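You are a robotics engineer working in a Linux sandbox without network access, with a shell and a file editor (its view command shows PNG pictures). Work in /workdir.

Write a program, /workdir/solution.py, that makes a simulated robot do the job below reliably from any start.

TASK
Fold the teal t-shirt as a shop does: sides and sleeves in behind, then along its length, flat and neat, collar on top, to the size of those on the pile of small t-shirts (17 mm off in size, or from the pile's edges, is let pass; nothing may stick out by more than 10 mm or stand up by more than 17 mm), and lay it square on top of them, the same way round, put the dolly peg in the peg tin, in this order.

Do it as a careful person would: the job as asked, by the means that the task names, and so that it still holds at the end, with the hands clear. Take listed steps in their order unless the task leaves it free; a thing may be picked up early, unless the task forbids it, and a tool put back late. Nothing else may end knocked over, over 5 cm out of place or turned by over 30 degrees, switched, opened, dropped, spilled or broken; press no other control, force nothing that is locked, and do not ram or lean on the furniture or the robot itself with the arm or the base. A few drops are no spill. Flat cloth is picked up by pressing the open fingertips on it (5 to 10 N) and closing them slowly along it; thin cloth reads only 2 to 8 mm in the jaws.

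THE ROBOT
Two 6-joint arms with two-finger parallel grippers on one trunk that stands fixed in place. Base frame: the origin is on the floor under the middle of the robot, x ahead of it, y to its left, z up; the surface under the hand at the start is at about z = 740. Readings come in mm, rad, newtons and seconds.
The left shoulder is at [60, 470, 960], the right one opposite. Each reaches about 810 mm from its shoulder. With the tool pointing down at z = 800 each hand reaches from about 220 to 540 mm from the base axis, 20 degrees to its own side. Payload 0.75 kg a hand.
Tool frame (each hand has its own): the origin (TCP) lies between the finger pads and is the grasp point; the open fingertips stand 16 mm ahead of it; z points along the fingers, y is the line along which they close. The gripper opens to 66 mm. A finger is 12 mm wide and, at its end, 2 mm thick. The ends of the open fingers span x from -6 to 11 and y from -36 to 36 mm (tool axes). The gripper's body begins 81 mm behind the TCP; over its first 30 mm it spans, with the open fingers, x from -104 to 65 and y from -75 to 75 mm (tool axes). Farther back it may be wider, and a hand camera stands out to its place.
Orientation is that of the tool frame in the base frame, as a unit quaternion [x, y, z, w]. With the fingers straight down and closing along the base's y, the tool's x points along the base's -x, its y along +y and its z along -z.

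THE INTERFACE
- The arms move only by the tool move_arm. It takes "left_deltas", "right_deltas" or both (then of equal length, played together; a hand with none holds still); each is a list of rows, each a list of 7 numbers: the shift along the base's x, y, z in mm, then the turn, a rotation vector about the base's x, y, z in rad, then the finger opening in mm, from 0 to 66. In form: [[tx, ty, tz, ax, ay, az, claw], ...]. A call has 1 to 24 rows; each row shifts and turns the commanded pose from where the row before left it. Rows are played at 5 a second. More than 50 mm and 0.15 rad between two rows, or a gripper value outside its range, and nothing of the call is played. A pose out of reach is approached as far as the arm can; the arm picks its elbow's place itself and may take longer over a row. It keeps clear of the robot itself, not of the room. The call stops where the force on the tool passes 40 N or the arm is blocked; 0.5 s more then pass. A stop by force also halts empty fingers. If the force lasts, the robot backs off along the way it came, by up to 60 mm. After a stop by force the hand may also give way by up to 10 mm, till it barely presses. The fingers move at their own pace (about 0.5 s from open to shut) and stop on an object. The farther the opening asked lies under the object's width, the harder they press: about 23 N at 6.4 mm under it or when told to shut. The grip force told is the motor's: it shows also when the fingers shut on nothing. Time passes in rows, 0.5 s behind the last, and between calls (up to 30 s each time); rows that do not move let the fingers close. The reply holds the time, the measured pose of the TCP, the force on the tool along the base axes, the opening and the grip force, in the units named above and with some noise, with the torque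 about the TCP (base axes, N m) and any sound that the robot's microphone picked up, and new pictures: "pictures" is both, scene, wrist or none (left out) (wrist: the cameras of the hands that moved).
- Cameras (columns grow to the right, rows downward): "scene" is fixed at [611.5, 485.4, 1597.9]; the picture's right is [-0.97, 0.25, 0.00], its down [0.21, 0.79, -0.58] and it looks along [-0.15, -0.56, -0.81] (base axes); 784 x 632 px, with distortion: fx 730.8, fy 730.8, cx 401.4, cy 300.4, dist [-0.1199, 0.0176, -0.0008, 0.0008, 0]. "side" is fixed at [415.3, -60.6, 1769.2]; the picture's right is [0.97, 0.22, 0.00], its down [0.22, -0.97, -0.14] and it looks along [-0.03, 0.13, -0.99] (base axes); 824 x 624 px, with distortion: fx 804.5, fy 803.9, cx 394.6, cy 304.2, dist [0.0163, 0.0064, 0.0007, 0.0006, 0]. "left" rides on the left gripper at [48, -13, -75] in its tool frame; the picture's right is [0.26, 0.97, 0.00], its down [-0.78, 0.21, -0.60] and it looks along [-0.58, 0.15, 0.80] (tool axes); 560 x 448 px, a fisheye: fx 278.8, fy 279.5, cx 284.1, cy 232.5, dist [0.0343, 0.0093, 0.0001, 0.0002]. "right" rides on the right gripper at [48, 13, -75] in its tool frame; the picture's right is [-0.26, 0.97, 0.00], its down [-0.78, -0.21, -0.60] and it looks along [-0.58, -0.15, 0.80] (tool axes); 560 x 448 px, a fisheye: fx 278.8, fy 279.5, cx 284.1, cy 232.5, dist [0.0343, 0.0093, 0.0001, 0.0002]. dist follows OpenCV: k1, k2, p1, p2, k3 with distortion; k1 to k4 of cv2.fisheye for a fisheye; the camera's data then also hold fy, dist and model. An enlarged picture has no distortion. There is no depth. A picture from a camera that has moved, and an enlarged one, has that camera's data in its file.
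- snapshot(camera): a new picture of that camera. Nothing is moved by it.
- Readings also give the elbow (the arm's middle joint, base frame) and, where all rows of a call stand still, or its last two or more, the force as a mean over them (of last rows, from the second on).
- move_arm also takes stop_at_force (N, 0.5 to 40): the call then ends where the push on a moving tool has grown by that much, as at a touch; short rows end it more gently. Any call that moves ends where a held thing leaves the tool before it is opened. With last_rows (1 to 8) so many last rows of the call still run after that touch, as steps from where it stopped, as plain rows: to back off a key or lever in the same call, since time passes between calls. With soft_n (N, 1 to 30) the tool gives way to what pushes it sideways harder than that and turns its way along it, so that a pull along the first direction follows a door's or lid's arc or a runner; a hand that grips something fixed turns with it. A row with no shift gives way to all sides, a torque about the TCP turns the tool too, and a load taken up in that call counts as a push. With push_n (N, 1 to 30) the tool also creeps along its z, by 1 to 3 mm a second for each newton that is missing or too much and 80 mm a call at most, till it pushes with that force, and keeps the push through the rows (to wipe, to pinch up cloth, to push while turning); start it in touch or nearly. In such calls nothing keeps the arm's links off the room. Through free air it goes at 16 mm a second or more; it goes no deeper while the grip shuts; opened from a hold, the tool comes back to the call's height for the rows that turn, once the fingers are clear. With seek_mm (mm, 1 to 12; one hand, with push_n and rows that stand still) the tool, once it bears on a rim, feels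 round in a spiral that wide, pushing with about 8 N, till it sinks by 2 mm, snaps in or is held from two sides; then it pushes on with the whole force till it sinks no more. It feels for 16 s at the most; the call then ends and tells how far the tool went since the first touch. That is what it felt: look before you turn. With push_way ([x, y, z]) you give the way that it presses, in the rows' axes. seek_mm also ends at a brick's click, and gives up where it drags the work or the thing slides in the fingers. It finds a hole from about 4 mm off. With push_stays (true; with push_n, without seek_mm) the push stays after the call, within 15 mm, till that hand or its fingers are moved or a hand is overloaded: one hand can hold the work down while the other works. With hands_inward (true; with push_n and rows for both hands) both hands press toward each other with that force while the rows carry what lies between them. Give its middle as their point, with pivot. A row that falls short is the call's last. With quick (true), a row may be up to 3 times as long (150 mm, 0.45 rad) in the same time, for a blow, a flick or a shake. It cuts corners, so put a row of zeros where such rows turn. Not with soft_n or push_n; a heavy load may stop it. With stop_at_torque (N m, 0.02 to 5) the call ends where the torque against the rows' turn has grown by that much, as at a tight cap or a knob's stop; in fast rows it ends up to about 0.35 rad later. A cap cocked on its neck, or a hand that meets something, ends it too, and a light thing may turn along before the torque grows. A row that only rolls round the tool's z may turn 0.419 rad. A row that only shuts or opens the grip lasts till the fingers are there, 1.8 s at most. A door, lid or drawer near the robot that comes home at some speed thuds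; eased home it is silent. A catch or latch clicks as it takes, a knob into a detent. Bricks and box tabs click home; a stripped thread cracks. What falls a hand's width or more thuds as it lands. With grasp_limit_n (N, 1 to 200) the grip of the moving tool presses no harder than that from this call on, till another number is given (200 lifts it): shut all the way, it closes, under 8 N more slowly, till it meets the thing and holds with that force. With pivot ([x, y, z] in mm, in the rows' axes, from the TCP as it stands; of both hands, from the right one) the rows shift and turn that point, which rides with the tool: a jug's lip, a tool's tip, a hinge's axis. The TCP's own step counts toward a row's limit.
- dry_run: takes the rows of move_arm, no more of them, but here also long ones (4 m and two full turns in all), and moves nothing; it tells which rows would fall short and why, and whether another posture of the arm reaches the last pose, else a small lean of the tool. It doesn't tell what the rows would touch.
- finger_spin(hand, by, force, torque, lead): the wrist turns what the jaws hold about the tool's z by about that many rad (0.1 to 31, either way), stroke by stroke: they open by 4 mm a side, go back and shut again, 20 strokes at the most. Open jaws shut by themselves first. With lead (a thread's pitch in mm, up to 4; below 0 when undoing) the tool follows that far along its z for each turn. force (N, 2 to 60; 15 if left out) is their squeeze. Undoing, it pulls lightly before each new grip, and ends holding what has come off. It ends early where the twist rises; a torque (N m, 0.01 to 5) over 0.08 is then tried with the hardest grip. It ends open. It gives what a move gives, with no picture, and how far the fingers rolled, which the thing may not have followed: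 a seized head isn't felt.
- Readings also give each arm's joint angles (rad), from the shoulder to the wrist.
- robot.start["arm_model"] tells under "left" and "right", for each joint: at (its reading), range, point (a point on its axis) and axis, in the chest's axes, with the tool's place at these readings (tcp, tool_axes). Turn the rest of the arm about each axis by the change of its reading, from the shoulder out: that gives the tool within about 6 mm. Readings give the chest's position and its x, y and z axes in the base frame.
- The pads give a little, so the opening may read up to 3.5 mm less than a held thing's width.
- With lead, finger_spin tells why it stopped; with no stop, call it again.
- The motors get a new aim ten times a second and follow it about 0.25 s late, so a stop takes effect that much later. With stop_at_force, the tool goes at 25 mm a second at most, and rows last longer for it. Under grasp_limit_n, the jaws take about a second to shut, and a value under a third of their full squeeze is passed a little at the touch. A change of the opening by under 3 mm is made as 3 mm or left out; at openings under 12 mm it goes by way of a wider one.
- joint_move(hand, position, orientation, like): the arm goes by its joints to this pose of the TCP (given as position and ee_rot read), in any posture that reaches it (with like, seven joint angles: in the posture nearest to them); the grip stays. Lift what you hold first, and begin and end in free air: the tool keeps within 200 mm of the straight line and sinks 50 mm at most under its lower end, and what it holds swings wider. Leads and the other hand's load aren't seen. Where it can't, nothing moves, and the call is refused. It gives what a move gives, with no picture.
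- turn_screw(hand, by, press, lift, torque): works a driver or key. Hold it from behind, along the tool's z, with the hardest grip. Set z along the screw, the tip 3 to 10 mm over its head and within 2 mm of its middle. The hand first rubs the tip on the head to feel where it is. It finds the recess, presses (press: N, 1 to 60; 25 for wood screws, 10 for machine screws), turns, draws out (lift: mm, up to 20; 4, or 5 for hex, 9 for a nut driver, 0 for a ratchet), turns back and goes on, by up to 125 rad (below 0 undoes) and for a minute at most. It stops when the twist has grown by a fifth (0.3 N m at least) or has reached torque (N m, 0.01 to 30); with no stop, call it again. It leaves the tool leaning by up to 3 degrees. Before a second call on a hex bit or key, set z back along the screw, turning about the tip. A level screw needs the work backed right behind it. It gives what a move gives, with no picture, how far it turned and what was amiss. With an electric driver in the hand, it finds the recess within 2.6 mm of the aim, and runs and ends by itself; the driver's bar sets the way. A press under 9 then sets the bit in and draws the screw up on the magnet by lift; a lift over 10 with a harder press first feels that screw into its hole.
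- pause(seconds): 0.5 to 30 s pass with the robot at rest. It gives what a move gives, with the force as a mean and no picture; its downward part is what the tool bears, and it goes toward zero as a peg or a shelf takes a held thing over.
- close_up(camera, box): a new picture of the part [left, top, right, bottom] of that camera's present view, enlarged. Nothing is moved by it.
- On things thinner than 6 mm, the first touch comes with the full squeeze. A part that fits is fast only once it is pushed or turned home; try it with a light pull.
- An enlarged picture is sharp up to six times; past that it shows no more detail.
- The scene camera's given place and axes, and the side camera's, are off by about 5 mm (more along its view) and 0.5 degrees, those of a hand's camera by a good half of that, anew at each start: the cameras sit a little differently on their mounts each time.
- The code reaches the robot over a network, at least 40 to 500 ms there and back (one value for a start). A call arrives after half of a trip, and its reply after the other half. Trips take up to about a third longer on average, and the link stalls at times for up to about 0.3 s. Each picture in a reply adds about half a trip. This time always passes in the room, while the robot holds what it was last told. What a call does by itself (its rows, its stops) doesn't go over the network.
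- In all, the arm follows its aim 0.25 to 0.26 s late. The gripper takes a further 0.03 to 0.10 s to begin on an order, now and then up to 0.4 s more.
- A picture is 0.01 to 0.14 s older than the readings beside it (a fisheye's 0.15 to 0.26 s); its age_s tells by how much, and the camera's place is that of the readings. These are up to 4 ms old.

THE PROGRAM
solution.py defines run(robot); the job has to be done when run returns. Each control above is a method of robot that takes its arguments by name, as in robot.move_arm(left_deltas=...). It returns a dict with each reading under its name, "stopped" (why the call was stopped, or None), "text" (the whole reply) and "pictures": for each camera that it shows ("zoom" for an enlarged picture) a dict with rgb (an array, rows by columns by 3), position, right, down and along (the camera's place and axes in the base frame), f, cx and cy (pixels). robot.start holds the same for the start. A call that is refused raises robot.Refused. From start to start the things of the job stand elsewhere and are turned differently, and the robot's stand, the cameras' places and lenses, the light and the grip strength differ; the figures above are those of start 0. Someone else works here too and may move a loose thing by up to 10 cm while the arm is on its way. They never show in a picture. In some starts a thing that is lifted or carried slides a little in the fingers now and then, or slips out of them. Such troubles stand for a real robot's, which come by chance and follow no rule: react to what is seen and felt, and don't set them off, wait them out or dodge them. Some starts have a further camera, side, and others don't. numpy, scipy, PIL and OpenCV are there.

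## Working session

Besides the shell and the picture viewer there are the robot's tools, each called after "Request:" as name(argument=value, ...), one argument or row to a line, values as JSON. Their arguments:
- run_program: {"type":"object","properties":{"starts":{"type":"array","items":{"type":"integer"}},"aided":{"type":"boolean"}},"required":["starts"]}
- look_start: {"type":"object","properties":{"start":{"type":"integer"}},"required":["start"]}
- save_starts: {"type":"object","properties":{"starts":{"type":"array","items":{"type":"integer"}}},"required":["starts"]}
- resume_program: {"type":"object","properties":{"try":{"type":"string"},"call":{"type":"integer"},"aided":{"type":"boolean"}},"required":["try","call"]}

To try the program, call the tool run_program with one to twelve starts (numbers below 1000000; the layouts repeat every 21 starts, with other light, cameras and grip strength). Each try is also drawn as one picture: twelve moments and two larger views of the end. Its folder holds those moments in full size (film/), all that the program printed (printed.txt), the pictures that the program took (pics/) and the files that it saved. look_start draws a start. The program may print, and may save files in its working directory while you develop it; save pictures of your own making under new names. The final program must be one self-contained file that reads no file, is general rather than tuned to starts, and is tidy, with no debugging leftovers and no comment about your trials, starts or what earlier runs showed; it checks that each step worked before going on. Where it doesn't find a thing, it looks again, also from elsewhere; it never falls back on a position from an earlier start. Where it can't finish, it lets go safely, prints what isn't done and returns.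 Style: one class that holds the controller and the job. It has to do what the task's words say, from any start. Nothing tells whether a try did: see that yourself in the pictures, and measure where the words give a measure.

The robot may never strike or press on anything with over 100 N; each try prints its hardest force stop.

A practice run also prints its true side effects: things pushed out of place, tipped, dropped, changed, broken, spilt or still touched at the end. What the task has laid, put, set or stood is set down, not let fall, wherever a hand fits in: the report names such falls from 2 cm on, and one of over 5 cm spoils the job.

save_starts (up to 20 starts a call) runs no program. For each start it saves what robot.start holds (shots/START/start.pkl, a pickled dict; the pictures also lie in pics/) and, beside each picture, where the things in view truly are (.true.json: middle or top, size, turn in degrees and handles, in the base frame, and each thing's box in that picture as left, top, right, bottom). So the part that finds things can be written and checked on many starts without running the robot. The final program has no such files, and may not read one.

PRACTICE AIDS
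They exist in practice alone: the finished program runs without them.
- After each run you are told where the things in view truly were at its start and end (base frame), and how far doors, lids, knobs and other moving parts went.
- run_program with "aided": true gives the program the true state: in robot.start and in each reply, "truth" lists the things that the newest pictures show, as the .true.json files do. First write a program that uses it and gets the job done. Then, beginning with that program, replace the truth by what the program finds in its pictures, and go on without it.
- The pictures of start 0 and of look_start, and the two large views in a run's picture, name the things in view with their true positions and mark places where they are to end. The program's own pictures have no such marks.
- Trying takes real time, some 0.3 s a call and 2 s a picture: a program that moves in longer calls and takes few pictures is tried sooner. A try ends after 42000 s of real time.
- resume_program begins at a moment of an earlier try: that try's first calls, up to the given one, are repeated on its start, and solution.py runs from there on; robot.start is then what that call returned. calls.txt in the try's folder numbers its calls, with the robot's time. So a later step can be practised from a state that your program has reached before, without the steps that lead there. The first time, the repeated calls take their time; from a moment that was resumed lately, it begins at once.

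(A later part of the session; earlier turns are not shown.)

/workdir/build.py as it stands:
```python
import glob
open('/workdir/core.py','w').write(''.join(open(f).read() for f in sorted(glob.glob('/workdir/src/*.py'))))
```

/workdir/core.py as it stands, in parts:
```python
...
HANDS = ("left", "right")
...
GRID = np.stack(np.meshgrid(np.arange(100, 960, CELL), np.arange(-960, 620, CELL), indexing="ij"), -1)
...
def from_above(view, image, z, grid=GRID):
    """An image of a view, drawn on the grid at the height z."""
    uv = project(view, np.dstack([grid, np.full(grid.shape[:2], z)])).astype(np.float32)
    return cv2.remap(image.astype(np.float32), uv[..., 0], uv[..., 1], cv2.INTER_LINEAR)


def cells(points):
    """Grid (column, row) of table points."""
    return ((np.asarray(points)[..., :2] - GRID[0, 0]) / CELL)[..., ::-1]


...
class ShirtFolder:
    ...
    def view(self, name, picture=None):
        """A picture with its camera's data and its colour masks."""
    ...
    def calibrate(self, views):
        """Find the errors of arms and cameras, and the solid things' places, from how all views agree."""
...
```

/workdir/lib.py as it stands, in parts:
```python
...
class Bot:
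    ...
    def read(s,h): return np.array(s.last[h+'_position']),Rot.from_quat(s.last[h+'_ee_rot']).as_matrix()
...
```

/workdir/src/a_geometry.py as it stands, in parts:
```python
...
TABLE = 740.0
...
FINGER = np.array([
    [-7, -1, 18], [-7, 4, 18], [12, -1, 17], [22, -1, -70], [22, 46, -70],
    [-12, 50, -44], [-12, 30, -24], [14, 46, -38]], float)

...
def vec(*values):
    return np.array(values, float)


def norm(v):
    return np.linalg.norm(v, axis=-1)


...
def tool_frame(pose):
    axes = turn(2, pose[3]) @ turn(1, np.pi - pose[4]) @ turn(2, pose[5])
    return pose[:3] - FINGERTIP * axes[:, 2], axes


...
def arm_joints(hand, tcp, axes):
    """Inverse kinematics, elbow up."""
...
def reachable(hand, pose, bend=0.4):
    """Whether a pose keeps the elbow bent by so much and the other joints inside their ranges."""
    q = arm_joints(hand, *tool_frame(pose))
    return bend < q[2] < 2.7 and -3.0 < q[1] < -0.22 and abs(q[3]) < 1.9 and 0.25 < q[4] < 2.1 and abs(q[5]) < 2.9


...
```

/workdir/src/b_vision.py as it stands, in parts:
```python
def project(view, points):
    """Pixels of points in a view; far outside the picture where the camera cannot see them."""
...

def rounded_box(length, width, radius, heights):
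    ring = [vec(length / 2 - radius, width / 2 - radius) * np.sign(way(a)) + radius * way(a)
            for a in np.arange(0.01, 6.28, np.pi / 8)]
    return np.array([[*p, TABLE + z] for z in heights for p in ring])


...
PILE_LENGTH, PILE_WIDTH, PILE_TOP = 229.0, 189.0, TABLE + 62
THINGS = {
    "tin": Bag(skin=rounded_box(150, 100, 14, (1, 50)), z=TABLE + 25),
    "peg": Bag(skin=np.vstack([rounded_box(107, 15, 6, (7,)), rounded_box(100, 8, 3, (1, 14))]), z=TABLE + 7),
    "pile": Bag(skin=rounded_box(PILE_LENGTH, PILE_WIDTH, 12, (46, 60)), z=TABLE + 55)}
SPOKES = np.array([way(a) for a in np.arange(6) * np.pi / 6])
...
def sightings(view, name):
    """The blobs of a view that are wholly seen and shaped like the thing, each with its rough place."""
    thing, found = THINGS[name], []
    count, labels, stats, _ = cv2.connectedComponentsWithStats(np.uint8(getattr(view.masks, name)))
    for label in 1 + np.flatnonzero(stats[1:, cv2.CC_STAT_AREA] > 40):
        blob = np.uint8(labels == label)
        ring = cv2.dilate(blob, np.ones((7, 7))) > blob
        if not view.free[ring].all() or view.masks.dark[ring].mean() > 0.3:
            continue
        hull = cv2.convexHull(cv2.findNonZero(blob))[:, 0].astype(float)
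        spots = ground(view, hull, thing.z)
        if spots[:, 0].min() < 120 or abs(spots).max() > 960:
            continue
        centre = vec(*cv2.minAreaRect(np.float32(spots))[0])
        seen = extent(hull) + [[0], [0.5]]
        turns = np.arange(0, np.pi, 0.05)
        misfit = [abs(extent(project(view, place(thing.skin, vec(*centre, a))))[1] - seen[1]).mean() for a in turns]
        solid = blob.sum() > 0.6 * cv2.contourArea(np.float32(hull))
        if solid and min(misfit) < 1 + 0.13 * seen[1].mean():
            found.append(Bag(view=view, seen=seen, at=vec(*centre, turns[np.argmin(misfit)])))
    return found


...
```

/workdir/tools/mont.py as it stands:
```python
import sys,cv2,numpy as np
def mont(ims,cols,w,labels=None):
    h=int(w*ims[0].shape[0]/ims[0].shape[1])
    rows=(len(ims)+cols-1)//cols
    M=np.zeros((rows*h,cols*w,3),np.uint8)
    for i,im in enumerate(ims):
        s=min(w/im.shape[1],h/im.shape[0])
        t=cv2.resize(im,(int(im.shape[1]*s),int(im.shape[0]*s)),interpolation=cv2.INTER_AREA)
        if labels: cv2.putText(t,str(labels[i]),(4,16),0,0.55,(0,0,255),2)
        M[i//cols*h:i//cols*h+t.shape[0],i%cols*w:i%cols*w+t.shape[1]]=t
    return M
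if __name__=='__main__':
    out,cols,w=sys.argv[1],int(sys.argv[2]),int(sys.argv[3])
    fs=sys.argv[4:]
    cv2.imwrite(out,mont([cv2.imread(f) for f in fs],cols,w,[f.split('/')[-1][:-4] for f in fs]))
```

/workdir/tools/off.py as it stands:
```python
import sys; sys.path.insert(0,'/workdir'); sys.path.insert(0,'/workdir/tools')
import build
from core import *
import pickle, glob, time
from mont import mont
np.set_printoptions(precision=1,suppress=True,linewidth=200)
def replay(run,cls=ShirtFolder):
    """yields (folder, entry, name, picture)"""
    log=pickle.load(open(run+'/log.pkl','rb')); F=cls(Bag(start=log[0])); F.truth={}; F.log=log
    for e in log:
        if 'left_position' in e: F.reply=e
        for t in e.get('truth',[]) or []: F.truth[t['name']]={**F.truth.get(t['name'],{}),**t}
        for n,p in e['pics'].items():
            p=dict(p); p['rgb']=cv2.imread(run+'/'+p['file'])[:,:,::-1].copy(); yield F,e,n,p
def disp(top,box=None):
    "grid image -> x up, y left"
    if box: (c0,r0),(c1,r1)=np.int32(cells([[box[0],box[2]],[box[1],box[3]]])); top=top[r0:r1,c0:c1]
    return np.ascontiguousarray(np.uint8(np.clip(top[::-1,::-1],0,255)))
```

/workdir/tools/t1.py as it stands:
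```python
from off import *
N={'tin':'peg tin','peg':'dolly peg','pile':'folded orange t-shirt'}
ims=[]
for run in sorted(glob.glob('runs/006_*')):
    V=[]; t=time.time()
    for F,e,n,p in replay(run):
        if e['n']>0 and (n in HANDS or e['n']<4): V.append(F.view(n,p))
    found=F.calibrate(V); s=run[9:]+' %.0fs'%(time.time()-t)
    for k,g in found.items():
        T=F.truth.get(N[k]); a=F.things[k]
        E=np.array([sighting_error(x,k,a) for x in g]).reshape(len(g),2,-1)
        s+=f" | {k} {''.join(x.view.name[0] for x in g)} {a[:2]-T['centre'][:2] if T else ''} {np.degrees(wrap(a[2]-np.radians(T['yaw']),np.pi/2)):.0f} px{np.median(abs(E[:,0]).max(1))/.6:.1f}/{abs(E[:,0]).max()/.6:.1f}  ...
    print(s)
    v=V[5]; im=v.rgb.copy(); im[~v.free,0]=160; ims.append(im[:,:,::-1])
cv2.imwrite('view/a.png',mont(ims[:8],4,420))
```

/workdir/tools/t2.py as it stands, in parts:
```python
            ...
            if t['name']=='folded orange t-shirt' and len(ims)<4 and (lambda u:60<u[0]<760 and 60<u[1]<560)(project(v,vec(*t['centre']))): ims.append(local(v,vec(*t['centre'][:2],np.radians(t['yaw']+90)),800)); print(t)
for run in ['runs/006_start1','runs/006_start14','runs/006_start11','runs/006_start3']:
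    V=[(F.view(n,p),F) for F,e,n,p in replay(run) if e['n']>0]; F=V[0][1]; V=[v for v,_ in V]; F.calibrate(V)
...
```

View /workdir/view/a.png

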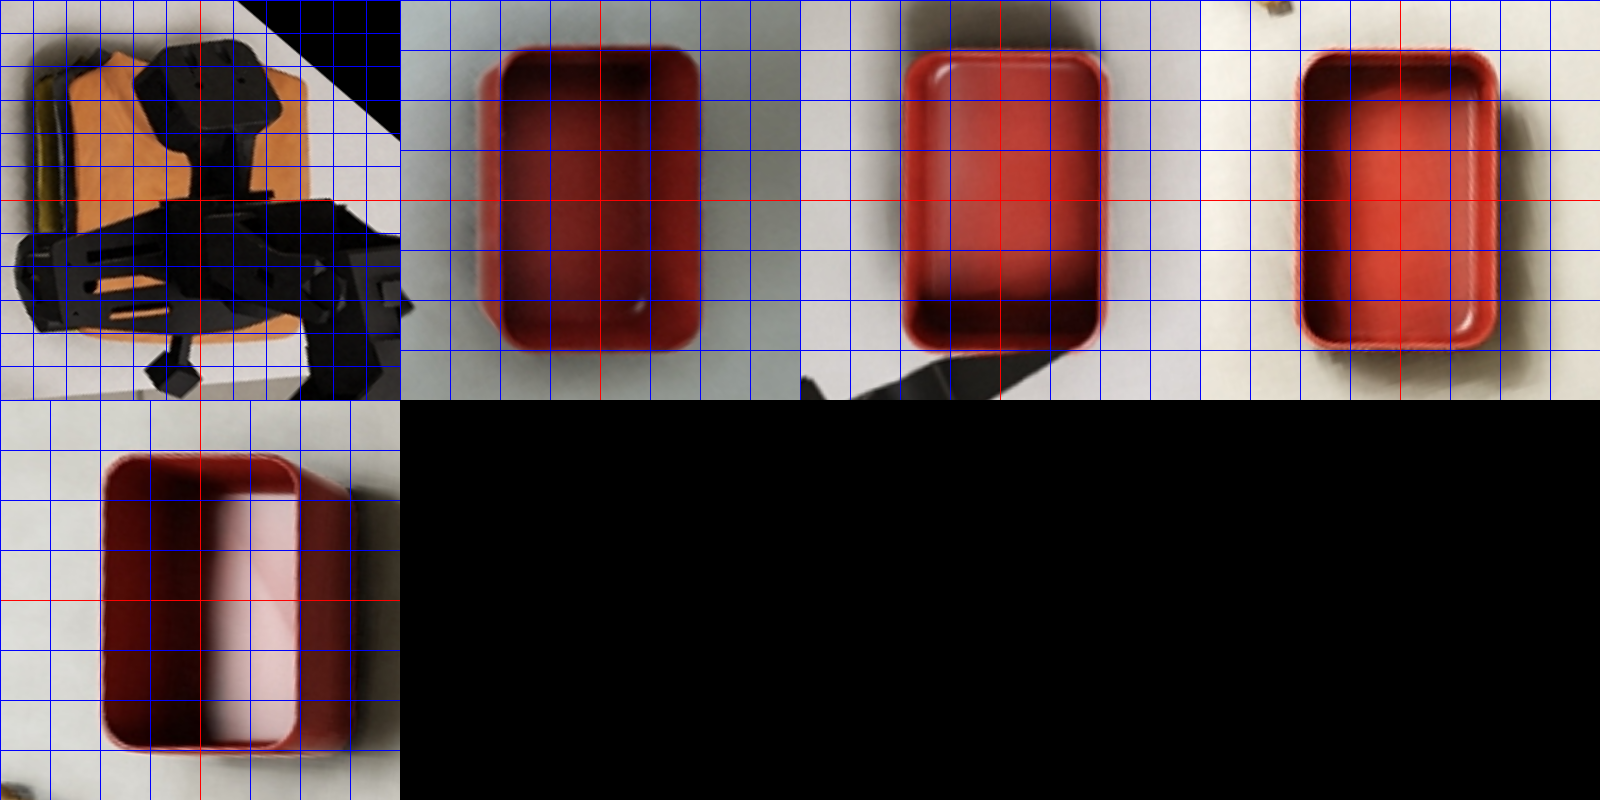

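```bash
cd /workdir; python - <<'E'
import re
p='src/b_vision.py'; s=open(p).read()
s=s.replace('''    "tin": Bag(skin=rounded_box(150, 100, 14, (1, 50)), z=TABLE + 25),''','''    "tin": Bag(skin=np.vstack([rounded_box(149, 99, 19, (6, 49)), rounded_box(140, 90, 15, (1,))]), z=TABLE + 25),''')
s=s.replace('''    "pile": Bag(skin=rounded_box(PILE_LENGTH, PILE_WIDTH, 12, (46, 60)), z=TABLE + 55)}''','''    "pile": Bag(skin=np.array([[*p, z] for p in FOLDED for z in (PILE_TOP - 9, PILE_TOP - 3)]), z=PILE_TOP - 6)}''')
s=s.replace('''THINGS = {''','''FOLDED = mirrored([(100, 0), (103, 35), (111, 58), (86, 91), (-10, 92), (-101, 90), (-110, 80), (-112, 0)])
THINGS = {''')
s=s.replace('''def rounded_box(''','''def mirrored(half):
    """A whole outline from its left half."""
    half = np.array(half, float)
    return np.vstack([half, half[::-1] * vec(1, -1)])


def rounded_box(''')
s=s.replace("turns = np.arange(0, np.pi, 0.05)","turns = np.arange(0, 2 * np.pi if name == \"pile\" else np.pi, 0.05)").replace("blob.sum() > 0.6 *","blob.sum() > 0.45 *")
open(p,'w').write(s)
p='src/a_geometry.py'; s=open(p).read()
s=s.replace('''    [-7, -1, 18], [-7, 4, 18], [12, -1, 17], [22, -1, -70], [22, 46, -70],
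    [-12, 50, -44], [-12, 30, -24], [14, 46, -38]], float)''','''    [-5, -1, 17], [-5, 3, 17], [8, -1, 17], [26, -4, -62], [22, 46, -70], [-20, -3, -70],
    [-12, 50, -44], [-12, 30, -24], [14, 46, -38]], float)''')
open(p,'w').write(s)
E
python tools/t1.py; cat > tools/lookopt.py <<'E'
from off import *
for F,e,n,p in replay('runs/006_start1'):
    if n=='right' and e['n']>0: v=F.view(n,p); break
rng=np.random.default_rng(0)
def ev(P,G,ymax):
    if P[1]>ymax or not reachable('right',P,.5): return None
    tcp,ax=tool_frame(P); v.position=tcp+ax@v.given[0]; v.axes=ax@v.given[1]
    uv=np.int32(project(v,G)); ok=(uv>=0).all(1)&(uv[:,0]<560)&(uv[:,1]<448); cov=np.zeros(len(G)); cov[ok]=fr[uv[ok,1],uv[ok,0]]
    d=G-v.position; ob=np.degrees(np.arctan2(norm(d[:,:2]),-d[:,2]))
    return cov.mean()-ob.mean()/250-norm(d).mean()/5000,cov.mean(),ob.mean(),ob.max(),norm(d).mean(),v.position
fr=cv2.erode(np.uint8(v.free),np.ones((15,15)))
for name,box,ymax in(('work',(260,740,-260,260),-130),('work1',(260,740,-260,260),0),('right',(230,750,-830,-150),0)):
    G=np.stack(np.meshgrid(np.arange(box[0],box[1]+1,20),np.arange(box[2],box[3]+1,20),[740.]),-1).reshape(-1,3)
    for k in range(3):
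        best=None
        for i in range(4000):
            P=rng.uniform([200,-600,1000,-1,0,-3],[650,0,1450,2.5,1.2,3]) if i<1500 else best[1]+rng.normal(size=6)*vec(20,20,20,.1,.06,.12)*rng.random()
            if P[4]<0: continue
            r=ev(P,G,ymax)
            if r and(best is None or r[0]>best[0][0]): best=(r,P)
        print(name,np.round(best[0][1:5],2),best[0][5],np.round(best[1],2).tolist(),np.round(arm_joints('right',*tool_frame(best[1])),2).tolist())
E
python tools/lookopt.py
```

```text
start0 3s | tin ssr [13.4  2.7] -0 px0.6/1.4 w-0.0 | peg sslllllllllrrrrrrr [ 50.7 -30.1] -0 px0.6/2.4 w-0.1 | pile sllll [13.   0.5] 0 px1.3/2.1 w1.9
start1 3s | tin ssllrrrrr [-0.4  3.9] 0 px0.9/2.9 w0.1 | peg ssllllrrrrrrrrrr [-1.3  2.5] 1 px0.7/4.5 w-0.1 | pile sllr [3.4 5.7] 4 px1.3/2.7 w2.6
start11 4s | tin ssllrrr [5.6 7.6] -0 px0.6/1.4 w0.2 | peg sslllllllllrrrrrrrrrr [7.3 8.5] 0 px0.7/3.6 w0.2 | pile sl [-3.7 17.3] -8 px1.1/1.7 w2.8
start12 2s | tin ssllrrr [5.3 8. ] 0 px0.6/1.1 w-0.3 | peg sslllrrrrr [3.3 8.2] -1 px0.8/1.3 w-0.3
start13 3s | tin ssrrrrr [8.6 3.5] -0 px0.8/1.1 w0.1 | peg sslllllllllrrrrr [7.3 1.6] -0 px0.7/1.5 w-0.1 | pile lll [16.7 -5.8] -2 px1.4/1.8 w0.9
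start14 3s | tin ssllrrrrrrrrrr [1.3 9.6] 0 px1.4/3.3 w-0.1 | peg sslllllllrrrrrr [ 0.8 10.1] -0 px1.2/2.6 w0.1 | pile llllr [ 1.4 13.4] 1 px2.1/7.6 w2.9
start2 3s | tin sslllrrrrrrr [-0.9  3.2] -0 px1.3/6.7 w0.2 | peg sslllllllllrrrrr [-3.5  2.5] -1 px0.9/14.7 w-0.1 | pile llll [ 4.9 -7. ] 7 px1.3/7.8 w1.8
start3 5s | tin ssllllrrrrr [ 5.5 -3. ] -0 px0.8/7.7 w0.7 | peg sslllllrrrrrrrrrr [ 6.  -3.5] 0 px0.8/3.6 w0.1 | pile ll [ 7.9 -3.3] -3 px1.9/1.9 w0.4
start4 2s | tin ssllllrrr [-0.   0.1] 1 px0.6/0.9 w0.1 | peg sslllllllllrr [-2.8 -0.6] -1 px0.6/1.5 w-0.5
start5 3s | tin ssllllrrrrrrr [ 0. 11.] 0 px1.3/3.0 w0.3 | peg ssllllllllrrrrr [0.4 9.3] 0 px0.8/3.2 w-0.0
start8 3s | tin ssrrrrrr [1.6 7.3] 1 px0.9/6.8 w0.3 | peg sslllllllllrrrrrrrrr [-1.8  7. ] 0 px0.7/1.2 w-0.0
start9 2s | tin ssrrrrr [ 4.8 -3. ] -1 px0.8/1.6 w0.2 | peg sslllllrrr [ 4.1 -2.7] 0 px0.6/0.7 w-0.0 | pile sl [  0.2 -10.6] 6 px1.0/1.1 w2.1
work [  1.   28.3  45.2 816.4] [ 323.6 -315.4 1444. ] [377.37, -317.69, 1355.67, 0.71, 0.79, 2.07] [0.26, -1.46, 0.51, 0.32, 1.78, 1.81]
work [  1.   34.   50.9 735.4] [ 354.7 -359.3 1333.5] [362.58, -286.04, 1260.86, 1.04, 0.32, -0.9] [0.44, -1.3, 0.52, 0.21, 2.07, -1.38]
work [  1.   27.9  45.2 774.1] [ 384.9 -312.7 1409.1] [432.48, -311.68, 1317.28, 0.79, 0.76, 2.17] [0.19, -1.36, 0.56, 0.4, 1.7, 1.76]
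work1 [  1.   32.2  49.7 747.8] [ 288.3 -309.5 1356.1] [305.1, -242.65, 1278.94, 0.64, 0.33, -1.3] [0.78, -1.35, 0.51, -0.05, 2.09, -1.2]
work1 [  1.   31.8  48.1 741.6] [ 451.7 -361.1 1354.9] [432.14, -327.85, 1258.93, 1.04, 0.59, -2.67] [0.12, -1.32, 0.67, 0.47, 1.81, 2.9]
work1 [  1.   29.5  47.5 635.1] [ 233.3  -38.  1278.3] [247.66, -52.3, 1176.89, -0.14, 0.66, 2.64] [1.44, -0.98, 0.51, -0.71, 1.94, -2.37]
right [  0.9  35.2  55.2 688.8] [ 216.1 -264.5 1280.6] [277.72, -270.37, 1197.72, -0.84, 0.2, -1.25] [0.89, -1.45, 0.94, -0.23, 2.1, 0.37]
right [  1.   22.1  40.7 729.1] [ 338.4 -548.3 1405. ] [331.28, -565.04, 1303.14, -0.27, 0.46, 2.52] [-0.37, -1.57, 0.69, 0.05, 1.99, 2.45]
right [  0.9  21.7  39.8 739. ] [ 336.9 -446.8 1416.6] [364.5, -469.54, 1319.48, 0.5, 0.54, 2.17] [-0.25, -1.46, 0.52, 0.4, 2.06, 1.69]
```

```bash
cd /workdir; python - <<'E'
s=open('tools/lookopt.py').read()
s=s.replace("(('work',(260,740,-260,260),-130),('work1',(260,740,-260,260),0),('right',(230,750,-830,-150),0))","(('work',(250,730,-270,100),-150),('workall',(270,710,-230,230),-150),('right',(250,700,-830,-380),0))").replace("norm(d).mean()/5000","norm(d).mean()/2000").replace("if P[4]<0: continue","if P[4]<0 or abs(P[5])>2.2: continue")
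open('tools/lookopt.py','w').write(s)
E
python tools/lookopt.py
cat > tools/t3.py <<'E'
from off import *
ims=[]
for run in sorted(glob.glob('runs/006_*')):
    V=[]
    for F,e,n,p in replay(run):
        if e['n']>0 and (n in HANDS or e['n']<4): V.append(F.view(n,p))
    F.calibrate(V); num=0;den=0
    for v in V:
        w=from_above(v,v.free&~v.masks.dark,TABLE); d=np.dstack([GRID,np.full(GRID.shape[:2],TABLE)])-v.position; w=w*(-d[...,2]/norm(d))**2/norm(d)**2
        num=num+w*from_above(v,v.masks.table,TABLE); den=den+w
    im=np.dstack([num/(den+1e-12)*255]*3); im[den<1e-8]=(255,0,0)
    for x in(300,700): im[int(cells([x,0])[1])]=(0,0,255)
    for y in(-250,250): im[:,int(cells([0,y])[0])]=(0,0,255)
    ims.append(disp(im)); cv2.putText(ims[-1],run[9:],(5,40),0,1.2,(0,255,0),2)
cv2.imwrite('view/a.png',mont(ims,4,470))
E
rm -f view/a.png; python tools/t3.py
```

```text
work [  1.   24.1  43.4 566.8] [ 380.6 -236.8 1246.8] [376.96, -183.88, 1157.94, 0.59, 0.06, -1.4] [0.74, -1.04, 0.53, -0.01, 2.03, -1.26]
work [  1.   24.   43.7 543.8] [ 381.8 -218.  1226.4] [375.78, -167.67, 1136.24, 0.4, 0.01, -1.56] [0.76, -0.99, 0.51, -0.0, 2.04, -1.2]
work [  1.   18.9  35.3 548.3] [ 458.3 -151.  1253.5] [488.14, -171.57, 1156.65, 0.83, 0.43, 2.09] [0.56, -0.99, 0.51, 0.11, 1.63, 1.86]
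workall [  1.   33.5  50.3 631.3] [ 429.8 -318.7 1251.7] [423.96, -245.16, 1179.16, 1.57, 0.29, -0.38] [0.42, -1.09, 0.54, 0.28, 1.98, -1.39]
workall [  1.   38.2  54.1 632.1] [ 402.6 -360.1 1221.8] [392.57, -280.43, 1156.63, 1.7, 0.38, -0.25] [0.31, -1.31, 0.97, 0.38, 1.82, -1.53]
workall [  1.   28.4  46.8 665.1] [ 289.9 -208.  1310.9] [307.76, -154.05, 1224.43, 0.16, 0.33, -1.89] [1.04, -1.17, 0.5, -0.28, 2.01, -1.16]
right [  0.9  19.2  37.1 614. ] [ 393.4 -514.8 1312.6] [415.57, -555.8, 1220.24, 0.5, 0.21, 1.71] [-0.33, -1.26, 0.62, 0.18, 2.06, 0.98]
right [  1.   17.5  33.7 674.6] [ 354.2 -570.7 1377. ] [338.68, -607.51, 1281.53, -0.76, 0.51, 2.05] [-0.31, -1.59, 0.85, -0.22, 1.85, 2.39]
right [  0.9  22.2  41.5 575. ] [ 335.1 -534.8 1262.6] [343.11, -568.85, 1165.25, -0.19, 0.56, 2.2] [-0.42, -1.89, 1.56, 0.13, 1.36, 1.97]
```

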